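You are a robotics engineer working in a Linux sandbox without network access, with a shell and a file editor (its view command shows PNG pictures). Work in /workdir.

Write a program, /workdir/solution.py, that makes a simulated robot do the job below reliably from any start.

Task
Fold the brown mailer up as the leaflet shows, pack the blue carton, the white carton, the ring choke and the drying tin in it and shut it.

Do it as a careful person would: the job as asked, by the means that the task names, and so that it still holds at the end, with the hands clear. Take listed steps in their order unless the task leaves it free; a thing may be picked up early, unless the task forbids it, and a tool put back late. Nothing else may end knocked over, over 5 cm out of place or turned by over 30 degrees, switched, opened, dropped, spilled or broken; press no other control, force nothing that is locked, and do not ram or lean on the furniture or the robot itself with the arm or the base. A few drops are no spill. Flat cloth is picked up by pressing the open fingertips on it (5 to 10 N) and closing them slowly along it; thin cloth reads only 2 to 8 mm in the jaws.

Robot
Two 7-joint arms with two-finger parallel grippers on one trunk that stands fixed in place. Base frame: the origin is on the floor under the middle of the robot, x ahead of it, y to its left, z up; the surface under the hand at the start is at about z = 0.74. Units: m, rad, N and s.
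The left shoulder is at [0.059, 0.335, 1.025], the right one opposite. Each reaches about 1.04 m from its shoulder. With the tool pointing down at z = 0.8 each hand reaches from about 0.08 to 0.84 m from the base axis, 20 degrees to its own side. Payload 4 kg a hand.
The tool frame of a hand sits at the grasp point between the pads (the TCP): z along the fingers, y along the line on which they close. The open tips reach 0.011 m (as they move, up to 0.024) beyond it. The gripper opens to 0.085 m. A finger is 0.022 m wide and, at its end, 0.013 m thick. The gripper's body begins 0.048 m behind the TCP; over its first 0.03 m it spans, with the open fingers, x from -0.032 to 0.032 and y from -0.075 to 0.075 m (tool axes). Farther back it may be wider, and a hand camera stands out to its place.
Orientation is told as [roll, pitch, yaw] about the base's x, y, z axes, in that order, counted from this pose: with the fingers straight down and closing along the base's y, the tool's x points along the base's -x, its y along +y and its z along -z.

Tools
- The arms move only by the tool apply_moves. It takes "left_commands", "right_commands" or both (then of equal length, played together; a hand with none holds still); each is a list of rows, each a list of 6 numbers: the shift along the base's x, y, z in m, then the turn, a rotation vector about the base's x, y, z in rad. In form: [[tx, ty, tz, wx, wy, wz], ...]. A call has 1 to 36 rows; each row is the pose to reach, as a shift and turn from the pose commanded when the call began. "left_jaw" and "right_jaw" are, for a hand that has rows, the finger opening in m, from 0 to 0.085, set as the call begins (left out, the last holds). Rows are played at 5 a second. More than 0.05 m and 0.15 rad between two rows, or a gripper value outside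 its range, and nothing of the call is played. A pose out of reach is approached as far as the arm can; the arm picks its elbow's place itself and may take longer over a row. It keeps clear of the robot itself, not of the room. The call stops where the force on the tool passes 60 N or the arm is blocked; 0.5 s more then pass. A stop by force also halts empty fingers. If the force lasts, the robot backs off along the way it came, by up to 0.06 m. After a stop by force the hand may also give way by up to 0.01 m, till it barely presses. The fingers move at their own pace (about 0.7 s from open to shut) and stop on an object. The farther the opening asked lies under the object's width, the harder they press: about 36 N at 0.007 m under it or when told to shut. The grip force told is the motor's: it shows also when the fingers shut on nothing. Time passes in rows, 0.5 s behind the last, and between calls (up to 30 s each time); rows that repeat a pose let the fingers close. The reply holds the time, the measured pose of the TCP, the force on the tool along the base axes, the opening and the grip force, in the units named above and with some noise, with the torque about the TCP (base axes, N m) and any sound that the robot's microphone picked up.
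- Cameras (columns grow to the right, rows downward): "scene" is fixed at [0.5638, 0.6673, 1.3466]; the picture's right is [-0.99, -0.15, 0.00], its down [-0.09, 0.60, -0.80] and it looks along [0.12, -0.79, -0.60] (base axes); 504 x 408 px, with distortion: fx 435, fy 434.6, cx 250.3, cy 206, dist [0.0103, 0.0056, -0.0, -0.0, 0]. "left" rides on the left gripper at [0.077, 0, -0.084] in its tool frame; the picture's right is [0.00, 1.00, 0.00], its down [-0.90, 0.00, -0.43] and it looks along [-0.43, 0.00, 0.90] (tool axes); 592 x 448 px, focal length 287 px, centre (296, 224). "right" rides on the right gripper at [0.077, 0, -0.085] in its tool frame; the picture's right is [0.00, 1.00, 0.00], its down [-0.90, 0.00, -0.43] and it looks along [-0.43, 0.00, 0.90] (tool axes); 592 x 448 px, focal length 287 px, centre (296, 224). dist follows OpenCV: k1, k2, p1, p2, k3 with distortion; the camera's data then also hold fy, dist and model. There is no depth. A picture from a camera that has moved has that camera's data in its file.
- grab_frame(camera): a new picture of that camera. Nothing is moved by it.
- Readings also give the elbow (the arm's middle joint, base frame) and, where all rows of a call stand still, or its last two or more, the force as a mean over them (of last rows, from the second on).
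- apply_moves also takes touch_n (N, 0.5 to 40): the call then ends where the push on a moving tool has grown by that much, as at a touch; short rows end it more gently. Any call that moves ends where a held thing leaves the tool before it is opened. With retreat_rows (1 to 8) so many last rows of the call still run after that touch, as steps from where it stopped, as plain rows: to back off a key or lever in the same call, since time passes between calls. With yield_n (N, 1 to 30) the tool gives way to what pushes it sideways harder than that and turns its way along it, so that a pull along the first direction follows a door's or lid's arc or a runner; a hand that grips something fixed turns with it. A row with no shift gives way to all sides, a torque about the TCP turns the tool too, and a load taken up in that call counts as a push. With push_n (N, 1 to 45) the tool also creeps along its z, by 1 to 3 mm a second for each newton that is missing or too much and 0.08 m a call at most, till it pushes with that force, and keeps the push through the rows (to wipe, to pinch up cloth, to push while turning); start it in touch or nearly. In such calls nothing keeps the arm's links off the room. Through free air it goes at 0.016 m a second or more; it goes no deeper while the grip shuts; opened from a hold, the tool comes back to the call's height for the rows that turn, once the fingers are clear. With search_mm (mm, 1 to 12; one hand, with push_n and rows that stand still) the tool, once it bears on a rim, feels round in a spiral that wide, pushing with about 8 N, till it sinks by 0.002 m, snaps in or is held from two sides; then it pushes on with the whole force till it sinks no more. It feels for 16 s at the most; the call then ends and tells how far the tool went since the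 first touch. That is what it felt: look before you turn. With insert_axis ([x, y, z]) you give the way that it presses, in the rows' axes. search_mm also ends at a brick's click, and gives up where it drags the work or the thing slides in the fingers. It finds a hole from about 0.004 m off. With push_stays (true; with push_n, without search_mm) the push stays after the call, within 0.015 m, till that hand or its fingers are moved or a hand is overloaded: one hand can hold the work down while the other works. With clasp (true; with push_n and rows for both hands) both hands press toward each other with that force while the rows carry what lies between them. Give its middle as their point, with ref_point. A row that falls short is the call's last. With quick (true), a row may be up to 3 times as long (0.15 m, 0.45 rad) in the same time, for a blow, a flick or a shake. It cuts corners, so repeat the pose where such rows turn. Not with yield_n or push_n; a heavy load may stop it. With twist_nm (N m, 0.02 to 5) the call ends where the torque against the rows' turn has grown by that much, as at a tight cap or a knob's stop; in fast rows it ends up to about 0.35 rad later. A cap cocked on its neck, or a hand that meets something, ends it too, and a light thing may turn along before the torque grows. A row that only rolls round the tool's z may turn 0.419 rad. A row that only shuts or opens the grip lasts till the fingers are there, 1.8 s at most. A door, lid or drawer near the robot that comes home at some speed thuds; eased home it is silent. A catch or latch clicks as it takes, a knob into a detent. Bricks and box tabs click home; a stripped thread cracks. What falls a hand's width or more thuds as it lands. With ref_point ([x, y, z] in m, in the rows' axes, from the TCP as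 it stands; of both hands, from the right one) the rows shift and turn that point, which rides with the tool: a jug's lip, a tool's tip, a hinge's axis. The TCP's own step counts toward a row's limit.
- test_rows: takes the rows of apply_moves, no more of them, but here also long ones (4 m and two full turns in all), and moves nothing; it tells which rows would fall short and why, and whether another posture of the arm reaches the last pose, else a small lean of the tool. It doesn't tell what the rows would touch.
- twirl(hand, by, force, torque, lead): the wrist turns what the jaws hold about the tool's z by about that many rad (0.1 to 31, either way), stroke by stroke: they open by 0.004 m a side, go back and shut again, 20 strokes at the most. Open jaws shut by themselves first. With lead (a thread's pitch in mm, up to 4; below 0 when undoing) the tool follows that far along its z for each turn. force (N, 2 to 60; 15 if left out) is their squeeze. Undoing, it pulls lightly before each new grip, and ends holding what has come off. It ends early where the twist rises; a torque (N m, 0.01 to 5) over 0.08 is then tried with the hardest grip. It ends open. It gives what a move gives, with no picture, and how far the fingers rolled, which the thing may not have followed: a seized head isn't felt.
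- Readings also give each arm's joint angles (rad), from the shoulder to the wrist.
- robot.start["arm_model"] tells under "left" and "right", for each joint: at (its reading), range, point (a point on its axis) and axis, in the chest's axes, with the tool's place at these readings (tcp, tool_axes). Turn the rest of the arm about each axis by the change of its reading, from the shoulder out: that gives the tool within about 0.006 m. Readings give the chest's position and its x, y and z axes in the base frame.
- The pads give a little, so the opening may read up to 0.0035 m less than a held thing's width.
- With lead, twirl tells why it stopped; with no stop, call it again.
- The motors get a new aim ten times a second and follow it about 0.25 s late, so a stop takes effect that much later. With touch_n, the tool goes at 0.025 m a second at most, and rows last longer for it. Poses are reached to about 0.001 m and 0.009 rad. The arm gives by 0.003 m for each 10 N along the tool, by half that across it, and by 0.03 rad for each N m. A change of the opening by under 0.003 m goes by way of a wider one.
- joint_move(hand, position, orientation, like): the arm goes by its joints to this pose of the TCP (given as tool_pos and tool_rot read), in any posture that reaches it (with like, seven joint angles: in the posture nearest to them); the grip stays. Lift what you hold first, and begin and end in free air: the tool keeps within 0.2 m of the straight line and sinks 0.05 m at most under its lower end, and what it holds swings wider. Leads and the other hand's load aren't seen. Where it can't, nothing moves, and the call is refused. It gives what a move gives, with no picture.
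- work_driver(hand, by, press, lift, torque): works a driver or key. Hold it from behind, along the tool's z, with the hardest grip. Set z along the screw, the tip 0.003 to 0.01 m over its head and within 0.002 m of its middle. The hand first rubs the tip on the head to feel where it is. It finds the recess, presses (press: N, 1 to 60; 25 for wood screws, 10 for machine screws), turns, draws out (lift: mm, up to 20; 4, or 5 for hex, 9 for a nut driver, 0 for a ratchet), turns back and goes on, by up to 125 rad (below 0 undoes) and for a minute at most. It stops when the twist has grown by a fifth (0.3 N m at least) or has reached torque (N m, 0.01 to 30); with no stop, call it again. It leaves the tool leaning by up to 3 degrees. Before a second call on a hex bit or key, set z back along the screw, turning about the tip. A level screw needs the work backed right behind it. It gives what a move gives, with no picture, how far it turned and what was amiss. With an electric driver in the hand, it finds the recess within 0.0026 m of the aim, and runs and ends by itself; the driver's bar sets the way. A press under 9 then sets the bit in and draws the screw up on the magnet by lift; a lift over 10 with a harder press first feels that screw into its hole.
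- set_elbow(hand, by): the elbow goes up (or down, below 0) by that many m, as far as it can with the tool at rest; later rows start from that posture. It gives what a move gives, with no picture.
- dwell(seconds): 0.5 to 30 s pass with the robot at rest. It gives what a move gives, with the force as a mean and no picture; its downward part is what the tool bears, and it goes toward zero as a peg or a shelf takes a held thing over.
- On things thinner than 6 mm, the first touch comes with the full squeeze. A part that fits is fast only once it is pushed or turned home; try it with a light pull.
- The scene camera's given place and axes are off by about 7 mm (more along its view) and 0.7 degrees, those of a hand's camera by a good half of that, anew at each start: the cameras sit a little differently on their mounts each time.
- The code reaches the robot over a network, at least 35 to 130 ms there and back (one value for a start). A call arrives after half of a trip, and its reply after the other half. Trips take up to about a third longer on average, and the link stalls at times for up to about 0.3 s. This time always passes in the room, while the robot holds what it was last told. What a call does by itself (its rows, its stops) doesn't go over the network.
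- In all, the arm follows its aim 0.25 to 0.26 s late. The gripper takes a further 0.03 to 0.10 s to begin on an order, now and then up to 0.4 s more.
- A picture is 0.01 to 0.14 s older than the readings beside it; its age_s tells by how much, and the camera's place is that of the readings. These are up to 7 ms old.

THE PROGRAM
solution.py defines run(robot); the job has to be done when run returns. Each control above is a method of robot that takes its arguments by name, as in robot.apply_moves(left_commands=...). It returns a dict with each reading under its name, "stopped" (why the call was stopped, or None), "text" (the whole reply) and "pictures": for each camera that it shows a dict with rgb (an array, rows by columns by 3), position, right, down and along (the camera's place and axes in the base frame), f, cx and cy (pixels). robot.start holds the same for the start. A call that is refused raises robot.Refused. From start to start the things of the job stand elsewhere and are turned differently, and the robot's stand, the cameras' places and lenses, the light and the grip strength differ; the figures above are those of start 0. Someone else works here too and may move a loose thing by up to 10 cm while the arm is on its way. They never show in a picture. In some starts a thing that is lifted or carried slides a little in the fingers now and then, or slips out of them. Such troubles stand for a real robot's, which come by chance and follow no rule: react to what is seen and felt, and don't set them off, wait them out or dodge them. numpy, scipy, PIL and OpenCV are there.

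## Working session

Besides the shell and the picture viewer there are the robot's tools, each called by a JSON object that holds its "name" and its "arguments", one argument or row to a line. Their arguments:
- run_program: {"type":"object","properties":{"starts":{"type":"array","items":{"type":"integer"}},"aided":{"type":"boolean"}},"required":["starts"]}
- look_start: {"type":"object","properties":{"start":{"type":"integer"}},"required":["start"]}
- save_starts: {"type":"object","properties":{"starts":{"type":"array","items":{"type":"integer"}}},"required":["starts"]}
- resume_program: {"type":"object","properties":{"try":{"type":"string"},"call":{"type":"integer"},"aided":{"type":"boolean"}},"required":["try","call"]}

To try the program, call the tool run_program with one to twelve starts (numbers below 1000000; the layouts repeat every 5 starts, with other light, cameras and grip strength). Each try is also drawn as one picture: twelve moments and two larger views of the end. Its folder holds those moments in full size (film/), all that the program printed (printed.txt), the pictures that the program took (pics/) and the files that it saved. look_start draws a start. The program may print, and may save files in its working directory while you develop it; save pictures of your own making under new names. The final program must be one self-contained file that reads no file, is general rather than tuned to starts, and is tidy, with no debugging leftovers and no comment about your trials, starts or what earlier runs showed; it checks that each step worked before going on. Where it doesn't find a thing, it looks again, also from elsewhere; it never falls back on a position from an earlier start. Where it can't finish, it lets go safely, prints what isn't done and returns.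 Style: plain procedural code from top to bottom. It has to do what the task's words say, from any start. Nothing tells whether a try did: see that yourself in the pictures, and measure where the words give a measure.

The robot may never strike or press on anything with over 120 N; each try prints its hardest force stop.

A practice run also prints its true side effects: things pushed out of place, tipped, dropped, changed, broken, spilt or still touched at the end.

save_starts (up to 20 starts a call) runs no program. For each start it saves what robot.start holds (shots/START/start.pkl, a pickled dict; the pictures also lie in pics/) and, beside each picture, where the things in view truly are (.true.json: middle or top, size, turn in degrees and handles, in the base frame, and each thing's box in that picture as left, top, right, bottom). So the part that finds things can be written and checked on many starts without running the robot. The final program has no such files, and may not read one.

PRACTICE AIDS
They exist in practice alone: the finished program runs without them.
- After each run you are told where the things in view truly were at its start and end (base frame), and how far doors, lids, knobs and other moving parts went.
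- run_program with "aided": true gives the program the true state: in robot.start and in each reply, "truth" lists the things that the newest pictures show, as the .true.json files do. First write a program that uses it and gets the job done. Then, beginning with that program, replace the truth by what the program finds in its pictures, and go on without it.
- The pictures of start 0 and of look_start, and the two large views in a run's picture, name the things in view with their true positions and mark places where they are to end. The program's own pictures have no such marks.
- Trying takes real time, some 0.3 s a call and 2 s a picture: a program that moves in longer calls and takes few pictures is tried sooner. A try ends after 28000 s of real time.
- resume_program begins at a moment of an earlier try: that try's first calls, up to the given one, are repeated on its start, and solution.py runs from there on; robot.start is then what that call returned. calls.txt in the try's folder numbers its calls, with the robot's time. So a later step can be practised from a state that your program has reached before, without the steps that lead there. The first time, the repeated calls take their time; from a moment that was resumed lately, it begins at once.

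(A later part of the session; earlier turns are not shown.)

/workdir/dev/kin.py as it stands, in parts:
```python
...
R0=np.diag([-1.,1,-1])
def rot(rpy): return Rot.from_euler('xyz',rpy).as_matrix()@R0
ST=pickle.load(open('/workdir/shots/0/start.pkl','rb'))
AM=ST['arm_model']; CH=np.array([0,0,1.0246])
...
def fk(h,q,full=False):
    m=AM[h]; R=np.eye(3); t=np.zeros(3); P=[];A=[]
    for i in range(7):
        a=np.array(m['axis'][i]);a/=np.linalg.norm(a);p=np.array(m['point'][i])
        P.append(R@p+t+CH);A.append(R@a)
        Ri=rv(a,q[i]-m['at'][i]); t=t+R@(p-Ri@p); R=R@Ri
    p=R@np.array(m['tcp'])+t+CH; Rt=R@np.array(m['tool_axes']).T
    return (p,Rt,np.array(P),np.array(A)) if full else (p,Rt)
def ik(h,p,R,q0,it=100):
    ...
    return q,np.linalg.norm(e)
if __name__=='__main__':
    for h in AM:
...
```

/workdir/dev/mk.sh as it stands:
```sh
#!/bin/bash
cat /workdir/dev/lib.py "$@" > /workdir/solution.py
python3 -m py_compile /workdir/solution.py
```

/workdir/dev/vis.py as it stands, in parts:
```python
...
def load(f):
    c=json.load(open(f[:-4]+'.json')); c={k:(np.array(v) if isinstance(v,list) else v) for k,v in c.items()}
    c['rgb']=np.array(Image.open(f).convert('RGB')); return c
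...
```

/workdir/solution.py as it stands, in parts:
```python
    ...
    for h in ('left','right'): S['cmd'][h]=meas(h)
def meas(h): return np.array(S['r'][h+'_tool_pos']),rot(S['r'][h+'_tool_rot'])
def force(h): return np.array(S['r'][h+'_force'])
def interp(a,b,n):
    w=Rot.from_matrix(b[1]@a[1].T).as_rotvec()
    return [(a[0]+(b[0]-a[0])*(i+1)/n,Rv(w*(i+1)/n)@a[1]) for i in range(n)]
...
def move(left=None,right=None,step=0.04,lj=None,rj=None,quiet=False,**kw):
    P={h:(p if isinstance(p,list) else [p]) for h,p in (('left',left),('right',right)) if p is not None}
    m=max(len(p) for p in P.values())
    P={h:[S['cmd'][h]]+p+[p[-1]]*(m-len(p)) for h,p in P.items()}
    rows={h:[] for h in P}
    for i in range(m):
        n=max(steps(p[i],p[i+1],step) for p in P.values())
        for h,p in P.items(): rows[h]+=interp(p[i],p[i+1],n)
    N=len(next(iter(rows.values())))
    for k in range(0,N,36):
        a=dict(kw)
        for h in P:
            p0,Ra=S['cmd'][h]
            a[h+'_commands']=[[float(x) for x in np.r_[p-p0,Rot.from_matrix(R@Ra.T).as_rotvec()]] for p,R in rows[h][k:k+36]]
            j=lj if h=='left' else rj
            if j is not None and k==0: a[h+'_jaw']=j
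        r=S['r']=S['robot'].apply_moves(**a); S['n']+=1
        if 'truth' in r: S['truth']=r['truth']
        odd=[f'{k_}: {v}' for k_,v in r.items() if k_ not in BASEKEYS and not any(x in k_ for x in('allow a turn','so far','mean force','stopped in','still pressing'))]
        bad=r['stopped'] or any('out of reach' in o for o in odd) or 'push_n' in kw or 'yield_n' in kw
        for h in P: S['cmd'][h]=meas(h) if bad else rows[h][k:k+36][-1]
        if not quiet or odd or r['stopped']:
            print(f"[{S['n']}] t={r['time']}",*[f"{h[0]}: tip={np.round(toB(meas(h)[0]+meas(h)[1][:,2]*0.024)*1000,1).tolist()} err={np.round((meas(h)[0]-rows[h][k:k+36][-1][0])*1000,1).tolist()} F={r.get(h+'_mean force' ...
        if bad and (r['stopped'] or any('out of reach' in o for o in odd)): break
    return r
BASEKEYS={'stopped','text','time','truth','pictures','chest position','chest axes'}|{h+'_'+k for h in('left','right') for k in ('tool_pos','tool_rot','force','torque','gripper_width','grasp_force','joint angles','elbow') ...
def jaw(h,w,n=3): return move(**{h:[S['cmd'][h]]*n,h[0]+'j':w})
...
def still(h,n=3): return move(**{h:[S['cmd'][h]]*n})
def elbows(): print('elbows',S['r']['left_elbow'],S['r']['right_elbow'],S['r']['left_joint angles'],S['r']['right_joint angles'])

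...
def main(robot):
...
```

```bash
cd /workdir
mkdir -p src
python3 - <<'EOF'
import pickle,numpy as np
s=pickle.load(open('/workdir/shots/2/start.pkl','rb'))
print({k:v for k,v in s.items() if k not in('pictures','arm_model','text')})
print(s['arm_model']['left']['range'],s['arm_model']['right']['range'])
print({k:(v if k!='rgb' else v.shape) for k,v in s['pictures']['left'].items()})
EOF
cat > src/10_motion.py <<'EOF'
import numpy as np
import cv2
from scipy.spatial.transform import Rotation

HAND = {1: 'left', -1: 'right'}          # a side is +1 (left) or -1 (right)
DOWN = np.diag([-1.0, 1.0, -1.0])        # tool axes at orientation [0, 0, 0]
STATE = {}


class Trouble(Exception):
    """A step did not go as planned."""


# ---------------------------------------------------------------- geometry
# Lengths are in mm and angles in degrees; only the robot's calls use m and rad.
# A pose is a 4 x 4 matrix.  The mailer's frame has its origin on the table under
# the middle of the bottom, u toward the lid, v to the left and z up.

def sin(angle):
    return np.sin(np.radians(angle))


def cos(angle):
    return np.cos(np.radians(angle))


def shift(x, y, z):
    pose = np.eye(4)
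    pose[:3, 3] = x, y, z
    return pose


def turn(axis, angle, about=(0, 0, 0)):
    pose = np.eye(4)
    pose[:3, :3] = cv2.Rodrigues(np.radians(angle) * np.eye(3)['xyz'.index(axis)])[0]
    pose[:3, 3] = np.asarray(about) - pose[:3, :3] @ about
    return pose


def flat_pose(x, y, yaw):
    return shift(x, y, STATE['table']) @ turn('z', yaw)


def yaw_of(pose):
    return np.degrees(np.arctan2(pose[1, 0], pose[0, 0]))


def finger_length(opening):
    """How far the fingertips reach beyond the grasp point."""
    return 24 + 0.0674 * opening - 0.002634 * opening ** 2


def tips(point, side=0, out=0, back=0, spin=0, opening=0):
    """Tool pose with the middle of the fingertips at point.

    The hand leans by out toward its own side and by back toward the robot.  At
    spin 0 the fingers close along v and the camera faces the robot; at spin 90
    they close along u and the camera is on the inner side.
    """
    pose = turn('x', -side * out) @ turn('y', -back) @ turn('z', side * spin)
    pose[:3, :3] = pose[:3, :3] @ DOWN
    pose[:3, 3] = np.asarray(point, float) - pose[:3, 2] * finger_length(opening)
    return pose


# ------------------------------------------------------------------ motion

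def reading(side, name):
    return np.array(STATE['reply'][f'{HAND[side]}_{name}'], float)


def measured(side):
    pose = shift(*1000 * reading(side, 'tool_pos'))
    pose[:3, :3] = Rotation.from_euler('xyz', reading(side, 'tool_rot')).as_matrix() @ DOWN
    return pose


def gap(side):
    return 1000 * float(reading(side, 'gripper_width'))


def difference(a, b):
    """Shift and rotation vector (rad) that lead from pose a to pose b."""
    return b[:3, 3] - a[:3, 3], Rotation.from_matrix(b[:3, :3] @ a[:3, :3].T).as_rotvec()


def between(a, b, part):
    offset, rotation = difference(a, b)
    pose = shift(*a[:3, 3] + part * offset)
    pose[:3, :3] = cv2.Rodrigues(part * rotation)[0] @ a[:3, :3]
    return pose


def move(paths, step=40, jaws=None, rest=0, **options):
    """Lead the hands through paths = {side: [poses]}, step mm a row; return why it stopped."""
    count = max(len(path) for path in paths.values())
    paths = {side: [STATE['aim'][side]] + list(path) + [path[-1]] * (count - len(path))
             for side, path in paths.items()}
    rows = {side: [] for side in paths}
    for i in range(count):
        gaps = [difference(path[i], path[i + 1]) for path in paths.values()]
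        n = max(1, int(np.ceil(max(max(np.linalg.norm(d) / step, np.linalg.norm(w) / 0.14) for d, w in gaps))))
        for side, path in paths.items():
            rows[side] += [between(path[i], path[i + 1], (k + 1) / n) for k in range(n)]
    rows = {side: poses + [poses[-1]] * rest for side, poses in rows.items()}
    for first in range(0, len(next(iter(rows.values()))), 36):
        call = dict(options)
        for side, poses in rows.items():
            steps = [difference(STATE['aim'][side], pose) for pose in poses[first:first + 36]]
            call[f'{HAND[side]}_commands'] = [[*map(float, d / 1000), *map(float, w)] for d, w in steps]
            if first == 0 and jaws and side in jaws:
                call[f'{HAND[side]}_jaw'] = float(jaws[side]) / 1000
        reply = STATE['reply'] = STATE['robot'].apply_moves(**call)
        why = reply['stopped'] or next((key for key in reply if 'out of reach' in key), None)
        for side, poses in rows.items():
            STATE['aim'][side] = measured(side) if why else poses[first:first + 36][-1]
        if why:
            return why
    return None


def go(side, *path, step=40, jaw=None, rest=0):
    """Move one hand; it has to get there."""
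    why = move({side: path}, step, None if jaw is None else {side: jaw}, rest)
    if why:
        raise Trouble(f'the {HAND[side]} hand did not get through: {why}')


def set_jaw(side, opening):
    go(side, STATE['aim'][side], jaw=opening, rest=2)


def rise(side, height, jaw=None):
    go(side, shift(0, 0, height) @ STATE['aim'][side], jaw=jaw)


def withdraw(side, length, jaw=None):
    """Draw the hand back along its fingers."""
    go(side, STATE['aim'][side] @ shift(0, 0, -length), jaw=jaw)


def wait(seconds):
    STATE['reply'] = STATE['robot'].dwell(seconds=seconds)


def begin(robot):
    STATE.update(robot=robot, reply=robot.start, table=740.0)
    STATE['aim'] = {side: measured(side) for side in HAND}
EOF
cat > dev/hooks.py <<'EOF'


# ---- dev hooks
import builtins
LOG = []
def print(*a): LOG.append(' '.join(str(x) for x in a))
def short(n): return ''.join(w[0] for w in n[13:].split()).upper()
TR = {}
def absorb(r):
    if 'truth' in r:
        TR.clear()
        for t in r['truth']: TR[short(t['name']) if 'now' in t else t['name']] = t
def ang(n): return TR[n]['now'] if n in TR else None
def true_frame():
    t = TR['brown mailer']; return flat_pose(t['centre'][0] * 1000, t['centre'][1] * 1000, t['yaw'] + 90)
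def note(tag='', *sides):
    r = STATE['reply']; absorb(r); B = STATE.get('B', np.eye(4)); m = TR.get('brown mailer')
    s = f"[{STATE['robot'].n}] {r['time']:.0f}s {tag}"
    for side in sides:
        p = (np.linalg.inv(B) @ measured(side) @ shift(0, 0, finger_length(gap(side))))[:3, 3]
        h = HAND[side]; F = r.get(h + '_mean force', r[h + '_force'])
        s += f" | {h[0]} {np.round(p).astype(int).tolist()} F{np.round(F, 1).tolist()} w{gap(side):.1f}"
    s += ' | ' + ' '.join(sorted(f"{k}={t['now']:.0f}" for k, t in TR.items() if 'now' in t and abs(t['now']) > 1.5))
    if m: s += f" M{[round(c * 1000) for c in m['centre']]} y{m['yaw'] + 90:.0f} t{m['tilt']}"
    print(s)
def snap(*cams):
    for c in cams:
        r = STATE['robot'].grab_frame(camera=c); absorb(r)
        if 'truth' in r: STATE['reply'] = dict(STATE['reply'], truth=r['truth'])
BASEKEYS = {'stopped', 'text', 'time', 'truth', 'pictures', 'chest position', 'chest axes', 'arm_model'} | {h + '_' + k for h in ('left', 'right') for k in ('tool_pos', 'tool_rot', 'force', 'torque', 'gripper_width', 'grasp_force', 'joint angles', 'elbow', 'mean force')}
class Spy:
    def __init__(s, robot): s.r = robot; s.start = robot.start; s.Refused = robot.Refused; s.n = 0
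    def __getattr__(s, name):
        def f(**k):
            r = getattr(s.r, name)(**k); s.n += 1; absorb(r)
            odd = [f'{a}: {str(v)[:90]}' for a, v in r.items() if a not in BASEKEYS and not any(x in a for x in ('allow a turn', 'so far', 'mean force', 'stopped in', 'still pressing'))]
            if odd or r.get('stopped'): print(f'   !{s.n}', name, (r.get('stopped') or '')[:130], *odd)
            return r
        return f
def run(robot):
    try:
        robot = Spy(robot); begin(robot); absorb(robot.start); main(robot)
    except Exception as e:
        import traceback; print(traceback.format_exc()[-900:])
    finally:
        builtins.print('\n'.join(LOG)); builtins.print(' ' * 2500 + '.')
EOF
cat > dev/mk2.sh <<'EOF'
#!/bin/bash
# usage: mk2.sh experiment.py  -> solution.py = src parts + hooks + experiment
cd /workdir; (for f in src/[1-8]*.py; do cat $f; echo; echo; done; cat dev/hooks.py "$@") > solution.py
python3 -m py_compile solution.py
EOF
chmod +x dev/mk2.sh
cat > dev/last.sh <<'EOF'
#!/bin/bash
d=$(ls -dt /workdir/runs/*/ | sed -n "${1:-1}p"); echo $d; sed 's/ *$//' $d/printed.txt | grep -v '^ *\.$' | cut -c1-260
EOF
cat > dev/dry.py <<'EOF'
"""Offline dry run: reach, joint limits, hand-hand and hand-table clearance."""
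import sys, numpy as np, pickle, importlib.util
sys.path.insert(0,'/workdir/dev')
from kin import fk, ik, AM, rot, R0
from scipy.spatial.transform import Rotation as Rot
def hand_boxes(w):
    """(lo,hi) boxes in the tool frame, mm"""
    L=24+0.0674*w-0.002634*w*w; h=w/2; l0=np.interp(w,[0,45,85],[25,34,44]); B=[]
    for s in (1,-1):
        for x,y0,y1,a,b in ((11,h,h+8,0,6),(11,h,h+14,6,l0),(13,h+8,h+np.interp(w,[0,45],[35,38]),l0,l0+14),(20,min(h,20),np.interp(w,[0,45,85],[41,61,80]),l0+14,L+70)):
            B.append(([-x,min(s*y0,s*y1),L-b],[x,max(s*y0,s*y1),L-a]))
    B+= [([-20,-40,-80],[20,40,-48]),([-35,-38,-135],[35,38,-78]),([35,-15,-110],[95,15,-80]),([-58,-18,-114],[-35,18,-78]),([-42,-46,-165],[77,46,-135]),([-42,-42,-330],[42,42,-165])]
    return np.array(B,float)
def box_points(B,d=9):
    P=[]
    for lo,hi in B:
        g=[np.linspace(a,b,max(2,int((b-a)/d)+1)) for a,b in zip(lo,hi)]
        G=np.stack(np.meshgrid(*g,indexing='ij'),-1); m=np.ones(G.shape[:3],bool); m[1:-1,1:-1,1:-1]=False; P.append(G[m])
    return np.vstack(P)
def dist(P,B):
    d=np.maximum(B[None,:,0]-P[:,None],P[:,None]-B[None,:,1]); return np.linalg.norm(np.maximum(d,0),axis=2).min()
def segdist(a,b,c,d):
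    t=np.linspace(0,1,12)[:,None]; return np.linalg.norm((a+(b-a)*t)[:,None]-(c+(d-c)*t)[None],axis=2).min()
class Fake:
    class Refused(Exception): pass
    def __init__(s,k=2):
        st=pickle.load(open(f'/workdir/shots/{k}/start.pkl','rb')); s.start=st; s.t=0; s.n=0; s.pts={}
        s.q={h:np.array(st[h+'_joint angles']) for h in AM}; s.w={h:85 for h in AM}
        s.P={h:(np.array(st[h+'_tool_pos']),rot(st[h+'_tool_rot'])) for h in AM}
    def reply(s):
        r={'stopped':None,'time':s.t}
        for h in AM:
            r.update({h+'_tool_pos':s.P[h][0],h+'_tool_rot':Rot.from_matrix(s.P[h][1]@R0).as_euler('xyz'),h+'_force':[0,0,0],h+'_mean force':[0,0,0],h+'_torque':[0,0,0],h+'_gripper_width':s.w[h]/1000,h+'_joint angles':s.q[h],h+'_grasp_force':0})
        return r
    def world(s,h):
        w=round(s.w[h])
        if w not in s.pts: s.pts[w]=box_points(hand_boxes(w))
        return s.pts[w]@s.P[h][1].T+1000*s.P[h][0]
    def apply_moves(s,**k):
        s.n+=1; H=[h for h in AM if h+'_commands' in k]; P0=dict(s.P); N=len(k[H[0]+'_commands']); bad={}
        for h in H:
            if h+'_jaw' in k: s.w[h]=k[h+'_jaw']*1000
        for i in range(N):
            for h in H:
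                row=np.array(k[h+'_commands'][i]); s.P[h]=(P0[h][0]+row[:3],Rot.from_rotvec(row[3:]).as_matrix()@P0[h][1])
                s.q[h],e=ik(h,*s.P[h],s.q[h],40)
                if e>2e-3: bad[h+' reach']=max(bad.get(h+' reach',0),round(e*1000))
                lim=np.array(AM[h]['range']); m=np.minimum(s.q[h]-lim[:,0],lim[:,1]-s.q[h])
                if m.min()<0.05: bad[h+' limit']=int(m.argmin())+1
                W=s.world(h); W=W[W[:,0]>476]
                if len(W) and W[:,2].min()<737: bad[h+' table']=round(W[:,2].min()-740)
            Q=(s.world('left')-1000*s.P['right'][0])@s.P['right'][1]
            d=dist(Q[::2],hand_boxes(s.w['right']))
            if d<15: bad['hands']=min(bad.get('hands',99),round(d))
            J={h:fk(h,s.q[h],True)[2] for h in AM}
            d=min(segdist(J['left'][a],J['left'][a+2] if a<5 else s.P['left'][0]-s.P['left'][1][:,2]*.165,J['right'][b],J['right'][b+2] if b<5 else s.P['right'][0]-s.P['right'][1][:,2]*.165) for a in (3,5) for b in (3,5))
            if d<0.12: bad['arms']=min(bad.get('arms',999),round(d*1000))
            if J['right'][3][1]<-0.62: bad['elbow y']=round(J['right'][3][1],2)
        s.t+=N*0.2+0.6
        if bad:
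            import traceback
            where=[f'{f.name}:{f.lineno}' for f in traceback.extract_stack() if 'solution' in f.filename and f.name not in('run','f','move','go','main')]
            print('call',s.n,bad,where)
        return s.reply()
    def dwell(s,seconds): s.n+=1; s.t+=seconds; return s.reply()
    def grab_frame(s,camera): s.n+=1; return dict(s.reply(),pictures={camera:s.start['pictures'][camera]})
if __name__=='__main__':
    sys.path.insert(0,'/workdir'); import solution as m
    f=Fake(int(sys.argv[1]) if len(sys.argv)>1 else 2)
    m.true_frame=lambda: m.STATE.get('B',m.flat_pose(602,3,-6)); m.note=lambda *a:None; m.DRY=True
    m.begin(m.Spy(f)); m.main(f); print('calls',f.n,'time',round(f.t))
EOF
```

```text
{'stopped': None, 'time': 0.0, 'left_tool_pos': [0.4986, 0.2162, 1.0293], 'left_tool_rot': [0.0, 0.0, 0.0], 'left_force': [-0.2, 0.3, -0.4], 'left_torque': [-0.02, 0.02, 0.01], 'left_gripper_width': 0.0854, 'left_grasp_force': 0.0, 'left_joint angles': [-0.152, 0.429, -0.613, 1.449, 0.248, 1.34, 2.667], 'left_elbow': [0.2291, 0.3578, 1.4089], 'right_tool_pos': [0.49, -0.235, 0.998], 'right_tool_rot': [0.0, -0.002, -0.001], 'right_force': [0.1, 1.0, 0.1], 'right_torque': [-0.01, 0.02, -0.03], 'right_gripper_width': 0.085, 'right_grasp_force': 0.0, 'right_joint angles': [-0.429, 0.557, -1.037, 1.555, 0.49, 1.311, 2.471], 'right_elbow': [0.2532, -0.4307, 1.3821], 'chest position': [-0.0001, -0.0001, 1.0245], 'chest axes': [[1.0, -0.0004, 0.0], [0.0004, 1.0, 0.0], [0.0, 0.0, 1.0]]}
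[[-3.05433, 3.05433], [-2.19911, 2.19911], [-3.05433, 3.05433], [0.03491, 2.53073], [-3.05433, 3.05433], [-2.04204, 2.04204], [-3.05433, 3.05433]] [[-3.05433, 3.05433], [-2.19911, 2.19911], [-3.05433, 3.05433], [0.03491, 2.53073], [-3.05433, 3.05433], [-2.04204, 2.04204], [-3.05433, 3.05433]]
{'position': array([0.4207, 0.2159, 1.1133]), 'right': array([ 0.0011,  1.    , -0.001 ]), 'down': array([ 9.031e-01, -6.000e-04,  4.293e-01]), 'along': array([ 0.4293, -0.0013, -0.9031]), 'f': 287.1, 'cx': 296.0, 'cy': 224.0, 'age_s': 0.1, 'rgb': (448, 592, 3)}
```

```bash
cd /workdir; cat > src/50_fold.py <<'EOF'
# ------------------------------------------------------- front and back wall

FRONT_HINGE = (-59, 0, 1.5)
BACK_HINGE = (59, 0, 1.5)
OVERHANG_U = -72        # where the table's edge lies under the blank while it is tipped


def slide_blank(side, blank, goal):
    """Press both fingertips on the bottom and slide the blank along the table."""
    def press(frame, z):
        return frame @ tips((0, 0, z), side, out=0, back=10, opening=85)
    go(side, press(blank, 80), press(blank, 15), jaw=85)
    go(side, press(blank, 2), step=6, rest=1)
    note('pressed', side)
    go(side, press(goal, 2), step=8, rest=1)
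    note('slid', side)
    go(side, press(goal, 40))


def fold_back_wall(blank):
    """Tip the blank over the table's edge, take the lid between the right fingers and swing it over."""
    def hold(u, z):
        return blank @ tips((u, 0, z + 9), 1, back=55, opening=50)

    def lid(angle, v=-80, hinge=BACK_HINGE):
        return blank @ turn('y', -angle, hinge) @ tips((187, v, 1.5), -1, out=90, spin=180, opening=20)

    edge = (OVERHANG_U, 0, 0)
    go(1, hold(-60, 60), hold(-108, 20), jaw=50)
    go(-1, blank @ tips((100, -230, 200), -1, out=30, spin=90), lid(35, -190, edge), lid(20, -190, edge), jaw=50)
    go(1, *[blank @ turn('y', -a, edge) @ np.linalg.inv(blank) @ hold(-108, 3) for a in (0, 8, 16, 25)], step=6, rest=3)
    snap('scene', 'right'); note('tipped', 1)
    go(-1, lid(20, -80, edge), step=20)
    set_jaw(-1, 20)
    note('straddle', -1)
    go(1, hold(-108, 20), hold(-60, 50), hold(-10, 40), step=15)
    note('released', -1)
    move({1: [hold(-10, 20), hold(-10, 3)], -1: [lid(28), lid(28)]}, step=6)
    go(1, hold(-10, -1.5), step=3, rest=3)
    snap('scene'); note('held', 1, -1)
    for a, b in ((28, 60), (60, 90), (90, 115), (115, 132)):
        go(-1, *[lid(x) for x in np.linspace(a, b, 4)[1:]], step=12, rest=3)
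        note(f'lid {b}', 1, -1)
    snap('scene')
    wait(15)
    go(-1, *[lid(a) for a in (120, 105, 90, 78)], step=15)
    go(-1, lid(78, -190), jaw=50)
    snap('scene'); note('back done', 1)
    go(1, hold(-10, 20), hold(-60, 80))


def fold_front_wall(blank):
    """Hold the bottom down and lift the overhanging front wall from below."""
    def hold(z):
        return blank @ tips((10, -35, z), -1, out=8, opening=50)

    def finger(u, z):
        return blank @ tips((u - 11 * cos(40), 55, z - 11 * sin(40)), 1, back=40)

    def push(angle):
        return finger(-59 - 40 * cos(angle) - 3 * sin(angle), 3 + 40 * sin(angle) - 3 * cos(angle))

    go(1, finger(-170, 60), finger(-150, -20), jaw=0)
    go(-1, blank @ tips((0, -230, 150), -1, out=30, spin=90), blank @ tips((-10, -180, 120), -1, out=8), hold(90), hold(15), jaw=50)
    go(-1, hold(2.5), step=4, rest=3)
    note('hold', -1)
    go(1, finger(-110, -20), finger(-110, 3), step=12)
    for a, b in ((10, 60), (60, 100), (100, 140)):
        go(1, *[push(x) for x in np.linspace(a, b, 5)[1:]], step=8, rest=3)
        note(f'front {b}', 1, -1)
    snap('scene')
    wait(15)
    go(1, *[push(a) for a in (120, 100, 80, 60)], finger(-110, 50), step=15)
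    go(-1, hold(90))
    snap('scene'); note('front done')
EOF
cat > dev/x1.py <<'EOF'
def main(robot):
    snap('scene'); B = STATE['B'] = true_frame()
    G = flat_pose(480 - OVERHANG_U, 0, 0)
    go(-1, shift(0, -80, 0) @ STATE['aim'][-1])
    slide_blank(1, B, G); STATE['B'] = G
    snap('scene'); note('after')
    fold_back_wall(G)
    fold_front_wall(G)
EOF
dev/mk2.sh dev/x1.py; python3 dev/dry.py
```

```text
call 21 {'elbow y': np.float64(-0.62)} ['fold_back_wall:192']
call 22 {'elbow y': np.float64(-0.64)} ['fold_back_wall:192']
call 25 {'elbow y': np.float64(-0.62)} ['fold_back_wall:196']
calls 40 time 95/workdir/solution.py:262: UserWarning: Gimbal lock detected. Setting third angle to zero since it is not possible to uniquely determine all angles.
  r = getattr(s.r, name)(**k); s.n += 1; absorb(r)
```

{"name": "run_program", "arguments": {
  "starts": [2],
  "aided": true
}}

```text
start 2: the program ran to its end; ended at 103 s after 40 calls; force stops 0; side effects: none; picture: runs/012_start2/film.png
truly, at the start (base frame, m): brown mailer middle [0.602, 0.003, 0.741], turned -96.0 degrees; blue carton middle [0.609, -0.319, 0.751], turned -85.0 degrees; brown mailer inside top [0.606, 0.002, 0.743], turned -96.0 degrees; white carton middle [0.649, 0.289, 0.751], turned -58.0 degrees; ring choke middle [0.727, 0.217, 0.75], turned -57.0 degrees; drying tin middle [0.731, -0.298, 0.75], turned -84.0 degrees; brown mailer right inner wall middle [0.581, -0.188, 0.741], turned to 0.0 degrees (shut 90.0, open 0.0); brown mailer right wall top middle [0.585, -0.156, 0.741], turned to 0.0 degrees (shut 90.0, open 0.0); brown mailer right front ear middle [0.503, -0.108, 0.741], turned to -0.0 degrees (shut 90.0, open 0.0); brown mailer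 right outer wall middle [0.588, -0.124, 0.741], turned to -0.0 degrees (shut 90.0, open 0.0); brown mailer left front ear middle [0.529, 0.133, 0.741], turned to -0.0 degrees (shut 90.0, open 0.0); brown mailer left inner wall middle [0.623, 0.193, 0.741], turned to 0.0 degrees (shut 90.0, open 0.0); brown mailer left wall top middle [0.62, 0.162, 0.741], turned to 0.0 degrees (shut 90.0, open 0.0); brown mailer left outer wall middle [0.616, 0.13, 0.741], turned to -0.0 degrees (shut 90.0, open 0.0); brown mailer right back ear middle [0.675, -0.127, 0.741], turned to 0.0 degrees (shut 90.0, open 0.0); brown mailer front wall middle [0.515, 0.012, 0.741], turned to 0.0 degrees (shut 90.0, open 0.0)
truly, at the end (base frame, m): brown mailer middle [0.568, 0.001, 0.742], turned -93.0 degrees; blue carton middle [0.609, -0.319, 0.751], turned -85.0 degrees; brown mailer inside top [0.572, 0.001, 0.743], turned -93.0 degrees; white carton middle [0.649, 0.289, 0.751], turned -58.0 degrees; ring choke middle [0.727, 0.217, 0.75], turned -57.0 degrees; brown mailer front wall middle [0.481, 0.006, 0.742], turned to 0.1 degrees (shut 90.0, open 0.0); brown mailer left front ear middle [0.489, 0.127, 0.742], turned to 0.0 degrees (shut 90.0, open 0.0); brown mailer right outer wall middle [0.561, -0.126, 0.742], turned to 0.1 degrees (shut 90.0, open 0.0); brown mailer back wall middle [0.656, -0.004, 0.742], turned to 0.0 degrees (shut 90.0, open 0.0); brown mailer right front ear middle [0.475, -0.115, 0.742], turned to 0.0 degrees (shut 90.0, open 0.0); brown mailer right wall top middle [0.559, -0.159, 0.742], turned to -0.0 degrees (shut 90.0, open 0.0); brown mailer right back ear middle [0.648, -0.125, 0.742], turned to 0.0 degrees (shut 90.0, open 0.0); brown mailer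 left outer wall middle [0.576, 0.128, 0.742], turned to 0.0 degrees (shut 90.0, open 0.0); brown mailer right inner wall middle [0.557, -0.191, 0.742], turned to -0.0 degrees (shut 90.0, open 0.0); brown mailer left wall top middle [0.578, 0.16, 0.742], turned to -0.0 degrees (shut 90.0, open 0.0); brown mailer lid middle [0.743, -0.009, 0.742], turned to -0.0 degrees (shut 90.0, open 0.0)
truly, parts that move: brown mailer right inner wall turns from 90 (shut) to 0 (open) degrees: 0 at the start, 0 to 0 on the way, -0 at the end; brown mailer right wall top turns from 90 (shut) to 0 (open) degrees: 0 at the start, 0 to 0 on the way, -0 at the end; brown mailer right front ear turns from 90 (shut) to 0 (open) degrees: -0 at the start, -0 to -0 on the way, 0 at the end; brown mailer right outer wall turns from 90 (shut) to 0 (open) degrees: -0 at the start, -0 to 0.1 on the way, 0.1 at the end; brown mailer left front ear turns from 90 (shut) to 0 (open) degrees: -0 at the start, -0 to -0 on the way, 0 at the end; brown mailer left inner wall turns from 90 (shut) to 0 (open) degrees: 0 at the start, 0 to 0 on the way, -0 at the end; brown mailer left wall top turns from 90 (shut) to 0 (open) degrees: 0 at the start, 0 to 0 on the way, -0 at the end; brown mailer left outer wall turns from 90 (shut) to 0 (open) degrees: -0 at the start, -0 to -0 on the way, 0 at the end
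                                                                                                                                                                                                                                                                                                                                                                                                                                                                                                                                                                                                                                                                                                                                                                                                                                                                                                                                                                                                                                                                                                                                                                                                                                                                                                                                                                                                                                                                                                                                                                                                                                                                                                                                                                                                                                                                                                                                                                                                                                                                                                                                                                                                                                                                                                                                                                                                                                                                                                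                                                                                                  .
```

```bash
cd /workdir; dev/last.sh
```

```text
/workdir/runs/012_start2/
   !1 grab_frame  taken:
[4] 5s pressed | l [1, 1, 5] F[0.0, 0.8, 3.5] w85.4 |  M[602, 3, 741] y-6 t0
[5] 8s slid | l [-49, -8, 5] F[2.4, 0.8, 5.0] w85.4 |  M[568, 1, 741] y-3 t0
   !7 grab_frame  taken:
[7] 8s after |  M[568, 1, 742] y-3 t0
   !11 grab_frame  taken:
   !12 grab_frame  taken:
[12] 21s tipped | l [-110, 0, -4] F[-0.2, -0.0, 0.2] w50.2 |  M[568, 1, 742] y-3 t0
[14] 25s straddle | r [170, -79, 90] F[-0.2, -0.2, -0.0] w20.1 |  M[568, 1, 742] y-3 t0
[15] 28s released | r [170, -79, 91] F[0.0, -0.1, -0.5] w20.4 |  M[568, 1, 742] y-3 t0
   !18 grab_frame  taken:
[18] 32s held | l [-11, 0, 12] F[-1.9, 1.5, 6.6] w50.7 | r [172, -80, 62] F[0.0, 0.2, 2.5] w20.4 |  M[568, 1, 741] y-3 t0
[19] 35s lid 60 | l [-11, 0, 12] F[-1.6, 1.3, 6.8] w50.7 | r [124, -80, 112] F[-0.2, -0.0, -0.1] w20.4 |  M[568, 1, 741] y-3 t0
[20] 37s lid 90 | l [-11, 0, 12] F[-1.4, 1.3, 6.8] w50.7 | r [60, -80, 131] F[-0.3, 0.2, 0.3] w20.4 |  M[568, 1, 741] y-3 t0
[21] 40s lid 115 | l [-10, 0, 12] F[-1.8, 1.2, 6.6] w50.7 | r [6, -81, 118] F[0.0, 0.0, 0.3] w20.4 |  M[568, 1, 741] y-3 t0
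[22] 42s lid 132 | l [-10, 0, 12] F[-1.4, 1.0, 6.8] w50.7 | r [-26, -80, 97] F[-0.2, 0.2, -0.2] w20.4 |  M[568, 1, 741] y-3 t0
   !23 grab_frame  taken:
   !27 grab_frame  taken:
[27] 62s back done | l [-10, 0, 12] F[-0.1, -0.1, 6.3] w50.9 |  M[569, 1, 741] y-3 t0
[31] 74s hold | r [11, -35, 7] F[-0.6, 0.0, 5.5] w50.3 |  M[568, 1, 741] y-3 t0
[33] 79s front 60 | l [-90, 54, 28] F[-0.4, -0.1, 0.1] w0.0 | r [11, -35, 7] F[-0.3, -0.2, 5.5] w50.3 |  M[568, 1, 741] y-3 t0
[34] 81s front 100 | l [-63, 56, 36] F[-0.1, -0.0, -0.1] w0.0 | r [11, -35, 7] F[-0.4, -0.3, 5.5] w50.3 |  M[568, 1, 741] y-3 t0
[35] 83s front 140 | l [-38, 56, 24] F[-0.0, -0.2, 0.1] w0.0 | r [11, -35, 7] F[-0.2, -0.1, 5.7] w50.3 |  M[568, 1, 741] y-3 t0
   !36 grab_frame  taken:
   !40 grab_frame  taken:
[40] 103s front done |  M[568, 1, 742] y-3 t0
```

```bash
cd /workdir; sed -i "s/'still pressing'))\]/'still pressing', 'taken'))]/" dev/hooks.py; cat > dev/x2.py <<'EOF'
def main(robot):
    snap('scene'); B = STATE['B'] = true_frame()
    go(-1, shift(0, -80, 0) @ STATE['aim'][-1])
    d = -1
    for back, depth, step, w in ((0, 2, 8, 85), (0, 4, 8, 85), (0, 6, 8, 85), (0, 4, 3, 85), (10, 6, 8, 85), (0, 4, 8, 50), (0, 6, 20, 50), (55, 8, 8, 50)):
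        B = STATE['B'] = true_frame()
        G = B @ shift(30 * d, 0, 0) @ turn('z', 8 * d); d = -d
        P = lambda f, z: f @ tips((0, 0, z + 11 * sin(back)), 1, back=back, opening=w)
        go(1, P(B, 12), jaw=w); go(1, P(B, 3 - depth), step=4, rest=3); note(f'back{back} d{depth} s{step} w{w}', 1)
        go(1, P(G, 3 - depth), step=step, rest=3); STATE['B'] = G; note('   ', 1)
        go(1, P(G, 12)); note('up'); E = np.linalg.inv(G) @ true_frame(); print('      lag', E[:2, 3].round(1), round(yaw_of(E), 1))
EOF
dev/mk2.sh dev/x2.py
```

```text
(no output)
```

{"name": "run_program", "arguments": {
  "starts": [2],
  "aided": true
}}

```text
start 2: the program ran to its end; ended at 54 s after 34 calls; force stops 0; side effects: none; picture: runs/013_start2/film.png
truly, at the start (base frame, m): brown mailer middle [0.602, 0.003, 0.741], turned -96.0 degrees; blue carton middle [0.609, -0.319, 0.751], turned -85.0 degrees; brown mailer inside top [0.606, 0.002, 0.743], turned -96.0 degrees; white carton middle [0.649, 0.289, 0.751], turned -58.0 degrees; ring choke middle [0.727, 0.217, 0.75], turned -57.0 degrees; drying tin middle [0.731, -0.298, 0.75], turned -84.0 degrees; brown mailer right inner wall middle [0.581, -0.188, 0.741], turned to 0.0 degrees (shut 90.0, open 0.0); brown mailer right wall top middle [0.585, -0.156, 0.741], turned to 0.0 degrees (shut 90.0, open 0.0); brown mailer right front ear middle [0.503, -0.108, 0.741], turned to -0.0 degrees (shut 90.0, open 0.0); brown mailer right outer wall middle [0.588, -0.124, 0.741], turned to -0.0 degrees (shut 90.0, open 0.0); brown mailer left front ear middle [0.529, 0.133, 0.741], turned to -0.0 degrees (shut 90.0, open 0.0); brown mailer left inner wall middle [0.623, 0.193, 0.741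], turned to 0.0 degrees (shut 90.0, open 0.0); brown mailer left wall top middle [0.62, 0.162, 0.741], turned to 0.0 degrees (shut 90.0, open 0.0); brown mailer left outer wall middle [0.616, 0.13, 0.741], turned to -0.0 degrees (shut 90.0, open 0.0); brown mailer right back ear middle [0.675, -0.127, 0.741], turned to 0.0 degrees (shut 90.0, open 0.0); brown mailer front wall middle [0.515, 0.012, 0.741], turned to 0.0 degrees (shut 90.0, open 0.0)
truly, at the end (base frame, m): brown mailer middle [0.608, -0.002, 0.741], turned -94.0 degrees; blue carton middle [0.609, -0.319, 0.751], turned -85.0 degrees; brown mailer inside top [0.612, -0.003, 0.743], turned -94.0 degrees; white carton middle [0.649, 0.289, 0.751], turned -58.0 degrees; ring choke middle [0.727, 0.217, 0.75], turned -57.0 degrees; drying tin middle [0.731, -0.298, 0.75], turned -84.0 degrees; brown mailer front wall middle [0.521, 0.004, 0.742], turned to 0.4 degrees (shut 90.0, open 0.0); brown mailer back wall middle [0.696, -0.008, 0.742], turned to 0.1 degrees (shut 90.0, open 0.0); brown mailer left outer wall middle [0.617, 0.125, 0.742], turned to 0.2 degrees (shut 90.0, open 0.0); brown mailer right outer wall middle [0.599, -0.129, 0.742], turned to 0.3 degrees (shut 90.0, open 0.0); brown mailer left front ear middle [0.53, 0.124, 0.742], turned to 0.4 degrees (shut 90.0, open 0.0); brown mailer right front ear middle [0.513, -0.117, 0.742], turned to 0.5 degrees (shut 90.0, open 0.0); brown mailer left back ear middle [0.703, 0.112, 0.742], turned to 0.4 degrees (shut 90.0, open 0.0); brown mailer right back ear middle [0.686, -0.129, 0.742], turned to 0.4 degrees (shut 90.0, open 0.0); brown mailer left wall top middle [0.619, 0.157, 0.742], turned to -0.1 degrees (shut 90.0, open 0.0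); brown mailer right wall top middle [0.597, -0.162, 0.742], turned to -0.0 degrees (shut 90.0, open 0.0)
truly, parts that move: brown mailer right inner wall turns from 90 (shut) to 0 (open) degrees: 0 at the start, 0 to 0 on the way, 0 at the end; brown mailer right wall top turns from 90 (shut) to 0 (open) degrees: 0 at the start, 0 to 0 on the way, -0 at the end; brown mailer right front ear turns from 90 (shut) to 0 (open) degrees: -0 at the start, -0 to 0.5 on the way, 0.5 at the end; brown mailer right outer wall turns from 90 (shut) to 0 (open) degrees: -0 at the start, -0 to 0.3 on the way, 0.3 at the end; brown mailer left front ear turns from 90 (shut) to 0 (open) degrees: -0 at the start, -0 to 0.4 on the way, 0.4 at the end; brown mailer left inner wall turns from 90 (shut) to 0 (open) degrees: 0 at the start, 0 to 0 on the way, 0 at the end; brown mailer left wall top turns from 90 (shut) to 0 (open) degrees: 0 at the start, -0.1 to 0 on the way, -0.1 at the end; brown mailer left outer wall turns from 90 (shut) to 0 (open) degrees: -0 at the start, -0 to 0.5 on the way, 0.2 at the end
                                                                                                                                                                                                                                                                                                                                                                                                                                                                                                                                                                                                                                                                                                                                                                                                                                                                                                                                                                                                                                                                                                                                                                                                                                                                                                                                 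                                                                                                                                                                                                                                                                                                                                                                                                                                                                                                                                                                                                                                                                                                                                                                                                                                                                                                                                                                                                                                                                                                                                                                                                                                                                 .
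```

```bash
cd /workdir; dev/last.sh | grep -v ' up '
```

```text
/workdir/runs/013_start2/
[4] 5s back0 d2 s8 w85 | l [1, 1, 3] F[-0.4, 0.2, 2.6] w85.4 |  M[602, 3, 741] y-6 t0
[5] 8s     | l [1, 0, 3] F[1.6, -0.2, 4.5] w85.4 |  M[587, 4, 741] y-8 t0
      lag [14.7  2.5] 6.0
[8] 11s back0 d4 s8 w85 | l [1, 1, 3] F[-0.4, 0.7, 5.6] w85.4 |  M[587, 5, 741] y-8 t0
[9] 13s     | l [0, -1, 3] F[-2.3, 0.1, 5.7] w85.4 |  M[606, 1, 741] y-6 t0
      lag [-10.7   0.2] -6.0
[12] 17s back0 d6 s8 w85 | l [0, 0, 3] F[-2.7, 2.0, 9.0] w85.7 |  M[606, 0, 741] y-6 t0
[13] 19s     | l [3, 0, 3] F[2.2, -0.8, 6.8] w85.7 |  M[586, 3, 741] y-8 t0
      lag [8.8 1. ] 6.0
[16] 23s back0 d4 s3 w85 | l [1, 0, 3] F[-1.9, 0.8, 5.9] w85.1 |  M[585, 3, 741] y-8 t0
[17] 26s     | l [1, -1, 3] F[-2.2, 0.5, 7.2] w85.4 |  M[608, -1, 741] y-4 t0
      lag [-6.7  0.2] -4.0
[20] 30s back10 d6 s8 w85 | l [0, -1, 5] F[-3.0, 0.6, 8.4] w85.8 |  M[608, -1, 741] y-4 t0
[21] 32s     | l [3, 0, 5] F[2.1, -0.1, 7.8] w85.8 |  M[587, 1, 741] y-7 t0
      lag [7.8 1.6] 5.0
[24] 36s back0 d4 s8 w50 | l [0, 0, 3] F[-2.1, 1.2, 6.2] w50.9 |  M[586, 1, 741] y-7 t0
[25] 38s     | l [-1, -1, 3] F[-1.6, -0.1, 5.6] w50.9 |  M[600, -1, 741] y-6 t0
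      lag [-15.7   1.9] -7.0
[28] 42s back0 d6 s20 w50 | l [-1, 0, 3] F[-2.2, 1.0, 7.6] w50.8 |  M[600, -1, 741] y-6 t0
[29] 44s     | l [4, 0, 3] F[2.7, -1.1, 7.0] w50.8 |  M[582, 1, 741] y-8 t0
      lag [10.5  2.5] 6.0
[32] 50s back55 d8 s8 w50 | l [0, 1, 12] F[-4.1, 0.6, 13.6] w51.2 |  M[581, 2, 741] y-8 t0
[33] 52s     | l [-1, 1, 11] F[-5.8, 0.8, 15.4] w52.0 |  M[608, -2, 741] y-4 t0
   !34 apply_moves stopped in row 1 (left hand): the held thing left the tool; the commanded pose is now the measured one
Traceback (most recent call last):
  File "solution.py", line 269, in run
    robot = Spy(robot); begin(robot); absorb(robot.start); main(robot)
                                                           ~~~~^^^^^^^
  File "solution.py", line 284, in main
    go(1, P(G, 12)); note('up'); E = np.linalg.inv(G) @ true_frame(); print('      lag', E[:2, 3].round(1), round(yaw_of(E), 1))
    ~~^^^^^^^^^^^^^
  File "solution.py", line 126, in go
    raise Trouble(f'the {HAND[side]} hand did not get through: {why}')
<run_path>.Trouble: the left hand did not get through: stopped in row 1 (left hand): the held thing left the tool; the commanded pose is now the measured one
```

```bash
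cd /workdir; python3 - <<'EOF'
import re
s=open('src/10_motion.py').read()
s=s.replace('''    for first in range(0, len(next(iter(rows.values()))), 36):
        call = dict(options)
        for side, poses in rows.items():
            steps = [difference(STATE['aim'][side], pose) for pose in poses[first:first + 36]]
            call[f'{HAND[side]}_commands'] = [[*map(float, d / 1000), *map(float, w)] for d, w in steps]
            if first == 0 and jaws and side in jaws:
                call[f'{HAND[side]}_jaw'] = float(jaws[side]) / 1000
        reply = STATE['reply'] = STATE['robot'].apply_moves(**call)
        why = reply['stopped'] or next((key for key in reply if 'out of reach' in key), None)
        for side, poses in rows.items():
            STATE['aim'][side] = measured(side) if why else poses[first:first + 36][-1]
        if why:
            return why
    return None
''','''    first = 0
    while first < len(next(iter(rows.values()))):
        call = dict(options)
        for side, poses in rows.items():
            steps = [difference(STATE['aim'][side], pose) for pose in poses[first:first + 36]]
            call[f'{HAND[side]}_commands'] = [[*map(float, d / 1000), *map(float, w)] for d, w in steps]
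            if first == 0 and jaws and side in jaws:
                call[f'{HAND[side]}_jaw'] = float(jaws[side]) / 1000
        reply = STATE['reply'] = STATE['robot'].apply_moves(**call)
        why = reply['stopped'] or next((key for key in reply if 'out of reach' in key), None)
        for side, poses in rows.items():
            STATE['aim'][side] = measured(side) if why else poses[first:first + 36][-1]
        if why and 'left the tool' in why and not carrying:
            # Card that slides off a pushing finger is reported like a lost load.
            first += int(re.search(r'row (\\d+)', why).group(1)) - 1
            carrying = first == resumed
            resumed = first
        elif why:
            return why
        else:
            first += 36
    return None
''').replace("def move(paths, step=40, jaws=None, rest=0, **options):","def move(paths, step=40, jaws=None, rest=0, carrying=False, **options):").replace("    first = 0\n    while","    first, resumed = 0, None\n    while").replace("import numpy as np\nimport cv2","import re\n\nimport cv2\nimport numpy as np")
open('src/10_motion.py','w').write(s)
EOF
cat > dev/x2.py <<'EOF'
def main(robot):
    snap('scene'); B = STATE['B'] = true_frame()
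    d = -1
    for back, depth, step, w, dyaw in ((0, 4, 8, 0, 0), (0, 4, 8, 0, 8), (0, 7, 8, 0, 8), (15, 5, 8, 0, 8), (0, 5, 8, 30, 8), (0, 5, 3, 30, 8)):
        B = STATE['B'] = true_frame()
        G = B @ shift(30 * d, 0, 0) @ turn('z', dyaw * d); d = -d
        P = lambda f, z: {s: [f @ tips((0, s * 190, z + 11 * sin(back)), s, back=back, opening=w)] for s in HAND}
        move(P(B, 12), jaws={1: w, -1: w}); move(P(B, 3 - depth), step=4, rest=3); note(f'back{back} d{depth} s{step} w{w}', 1, -1)
        move(P(G, 3 - depth), step=step, rest=3); STATE['B'] = G; note('   ', 1, -1)
        move(P(G, 12)); E = np.linalg.inv(G) @ true_frame(); print('      lag', E[:2, 3].round(1), round(yaw_of(E), 1))
EOF
dev/mk2.sh dev/x2.py
```

```text
(no output)
```

{"name": "run_program", "arguments": {
  "starts": [2],
  "aided": true
}}

```text
start 2: the program ran to its end; ended at 44 s after 25 calls; force stops 0; side effects: none; picture: runs/014_start2/film.png
truly, at the start (base frame, m): brown mailer middle [0.602, 0.003, 0.741], turned -96.0 degrees; blue carton middle [0.609, -0.319, 0.751], turned -85.0 degrees; brown mailer inside top [0.606, 0.002, 0.743], turned -96.0 degrees; white carton middle [0.649, 0.289, 0.751], turned -58.0 degrees; ring choke middle [0.727, 0.217, 0.75], turned -57.0 degrees; drying tin middle [0.731, -0.298, 0.75], turned -84.0 degrees; brown mailer right inner wall middle [0.581, -0.188, 0.741], turned to 0.0 degrees (shut 90.0, open 0.0); brown mailer right wall top middle [0.585, -0.156, 0.741], turned to 0.0 degrees (shut 90.0, open 0.0); brown mailer right front ear middle [0.503, -0.108, 0.741], turned to -0.0 degrees (shut 90.0, open 0.0); brown mailer right outer wall middle [0.588, -0.124, 0.741], turned to -0.0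 degrees (shut 90.0, open 0.0); brown mailer left front ear middle [0.529, 0.133, 0.741], turned to -0.0 degrees (shut 90.0, open 0.0); brown mailer left inner wall middle [0.623, 0.193, 0.741], turned to 0.0 degrees (shut 90.0, open 0.0); brown mailer left wall top middle [0.62, 0.162, 0.741], turned to 0.0 degrees (shut 90.0, open 0.0); brown mailer left outer wall middle [0.616, 0.13, 0.741], turned to -0.0 degrees (shut 90.0, open 0.0); brown mailer right back ear middle [0.675, -0.127, 0.741], turned to 0.0 degrees (shut 90.0, open 0.0); brown mailer front wall middle [0.515, 0.012, 0.741], turned to 0.0 degrees (shut 90.0, open 0.0)
truly, at the end (base frame, m): brown mailer middle [0.609, -0.007, 0.742], turned -90.0 degrees; blue carton middle [0.609, -0.319, 0.751], turned -85.0 degrees; brown mailer inside top [0.613, -0.007, 0.743], turned -90.0 degrees; white carton middle [0.649, 0.289, 0.751], turned -58.0 degrees; ring choke middle [0.727, 0.217, 0.75], turned -57.0 degrees; drying tin middle [0.731, -0.298, 0.75], turned -84.0 degrees; brown mailer left inner wall middle [0.61, 0.185, 0.742], turned to 0.1 degrees (shut 90.0, open 0.0); brown mailer right inner wall middle [0.608, -0.199, 0.742], turned to 0.1 degrees (shut 90.0, open 0.0); brown mailer left wall top middle [0.61, 0.153, 0.742], turned to -0.1 degrees (shut 90.0, open 0.0); brown mailer right wall top middle [0.608, -0.167, 0.742], turned to -0.1 degrees (shut 90.0, open 0.0); brown mailer left outer wall middle [0.61, 0.121, 0.742], turned to 0.0 degrees (shut 90.0, open 0.0); brown mailer right outer wall middle [0.608, -0.134, 0.742], turned to 0.0 degrees (shut 90.0, open 0.0); brown mailer right back ear middle [0.695, -0.129, 0.742], turned to 0.0 degrees (shut 90.0, open 0.0);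 brown mailer left back ear middle [0.697, 0.113, 0.742], turned to 0.0 degrees (shut 90.0, open 0.0); brown mailer left front ear middle [0.523, 0.115, 0.742], turned to 0.0 degrees (shut 90.0, open 0.0); brown mailer right front ear middle [0.521, -0.127, 0.742], turned to 0.0 degrees (shut 90.0, open 0.0)
truly, parts that move: brown mailer right inner wall turns from 90 (shut) to 0 (open) degrees: 0 at the start, 0 to 0.2 on the way, 0.1 at the end; brown mailer right wall top turns from 90 (shut) to 0 (open) degrees: 0 at the start, -0.2 to 0 on the way, -0.1 at the end; brown mailer right front ear turns from 90 (shut) to 0 (open) degrees: -0 at the start, -0 to -0 on the way, 0 at the end; brown mailer right outer wall turns from 90 (shut) to 0 (open) degrees: -0 at the start, -0 to -0 on the way, 0 at the end; brown mailer left front ear turns from 90 (shut) to 0 (open) degrees: -0 at the start, -0 to -0 on the way, 0 at the end; brown mailer left inner wall turns from 90 (shut) to 0 (open) degrees: 0 at the start, 0 to 0.2 on the way, 0.1 at the end; brown mailer left wall top turns from 90 (shut) to 0 (open) degrees: 0 at the start, -0.2 to 0 on the way, -0.1 at the end; brown mailer left outer wall turns from 90 (shut) to 0 (open) degrees: -0 at the start, -0 to -0 on the way, 0 at the end
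                                                                                                                                                                                                                                                                                                                                                                                                                                                                                                                                                                                                                                                                                                                                                                                                                                                                                                                                                                                                                                                                                                                                                                                                                                                                                                                                                                                                                                                                                                                                                                                                                                                                                                                                                                                                                                                                                                                                                                                                                                                                                                                                                                                                                                                                                                                                                                                                                                                                                                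                                                                                                  .
```

```bash
cd /workdir; dev/last.sh | grep -v ' up '
```

```text
/workdir/runs/014_start2/
[3] 5s back0 d4 s8 w0 | l [1, 191, 3] F[0.3, -0.1, 3.4] w0.2 | r [1, -190, 3] F[-1.7, -1.5, 7.5] w0.1 |  M[602, 3, 742] y-6 t0
[4] 7s     | l [3, 190, 3] F[1.6, 0.0, 5.1] w0.2 | r [4, -189, 3] F[2.6, -0.5, 6.2] w0.1 |  M[583, 5, 742] y-6 t0
      lag [ 9.9 -0.1] -1.0
[7] 12s back0 d4 s8 w0 | l [1, 191, 3] F[-2.2, 0.4, 6.4] w0.2 | r [0, -190, 3] F[-1.7, -2.0, 8.0] w0.1 |  M[582, 5, 742] y-7 t0
[8] 14s     | l [1, 190, 3] F[-1.6, 0.3, 6.3] w0.2 | r [0, -190, 3] F[-2.5, 0.3, 5.7] w0.1 |  M[600, 1, 742] y-2 t0
      lag [-11.8  -0.1] -3.0
[11] 18s back0 d7 s8 w0 | l [0, 189, 3] F[-2.7, 0.4, 11.1] w0.2 | r [0, -190, 3] F[-3.1, -1.7, 12.5] w0.1 |  M[600, 1, 742] y-2 t0
[12] 21s     | l [3, 190, 2] F[0.8, -1.0, 8.2] w0.2 | r [4, -189, 3] F[3.7, -0.1, 8.8] w0.1 |  M[585, 1, 742] y-6 t0
      lag [14.   1.4] 4.0
[15] 25s back15 d5 s8 w0 | l [0, 191, 5] F[-1.9, 0.8, 7.2] w0.2 | r [0, -190, 5] F[-1.5, -1.2, 7.6] w0.1 |  M[585, 1, 742] y-6 t0
[16] 28s     | l [1, 191, 5] F[-0.9, 1.0, 8.1] w0.2 | r [-1, -188, 5] F[-3.3, 1.1, 8.7] w0.1 |  M[604, -2, 741] y-1 t0
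      lag [-9.8  0.5] -3.0
[19] 32s back0 d5 s8 w30 | l [0, 190, 3] F[-2.7, 1.6, 7.2] w30.1 | r [0, -190, 2] F[-2.8, -1.4, 8.7] w29.9 |  M[604, -2, 742] y-1 t0
[20] 35s     | l [2, 190, 3] F[1.2, 0.5, 7.4] w30.1 | r [4, -188, 3] F[3.8, -0.3, 9.0] w30.6 |  M[585, -3, 742] y-7 t0
      lag [10.1  0.1] 2.0
[23] 38s back0 d5 s3 w30 | l [0, 191, 3] F[-2.3, 0.6, 8.1] w30.1 | r [0, -190, 3] F[-3.0, -0.3, 9.3] w29.8 |  M[584, -3, 742] y-7 t0
[24] 44s     | l [1, 190, 3] F[0.4, -0.2, 5.8] w30.1 | r [0, -188, 2] F[-4.0, 0.7, 9.0] w29.8 |  M[609, -7, 742] y0 t0
      lag [-4.8 -0.3] -1.0
```

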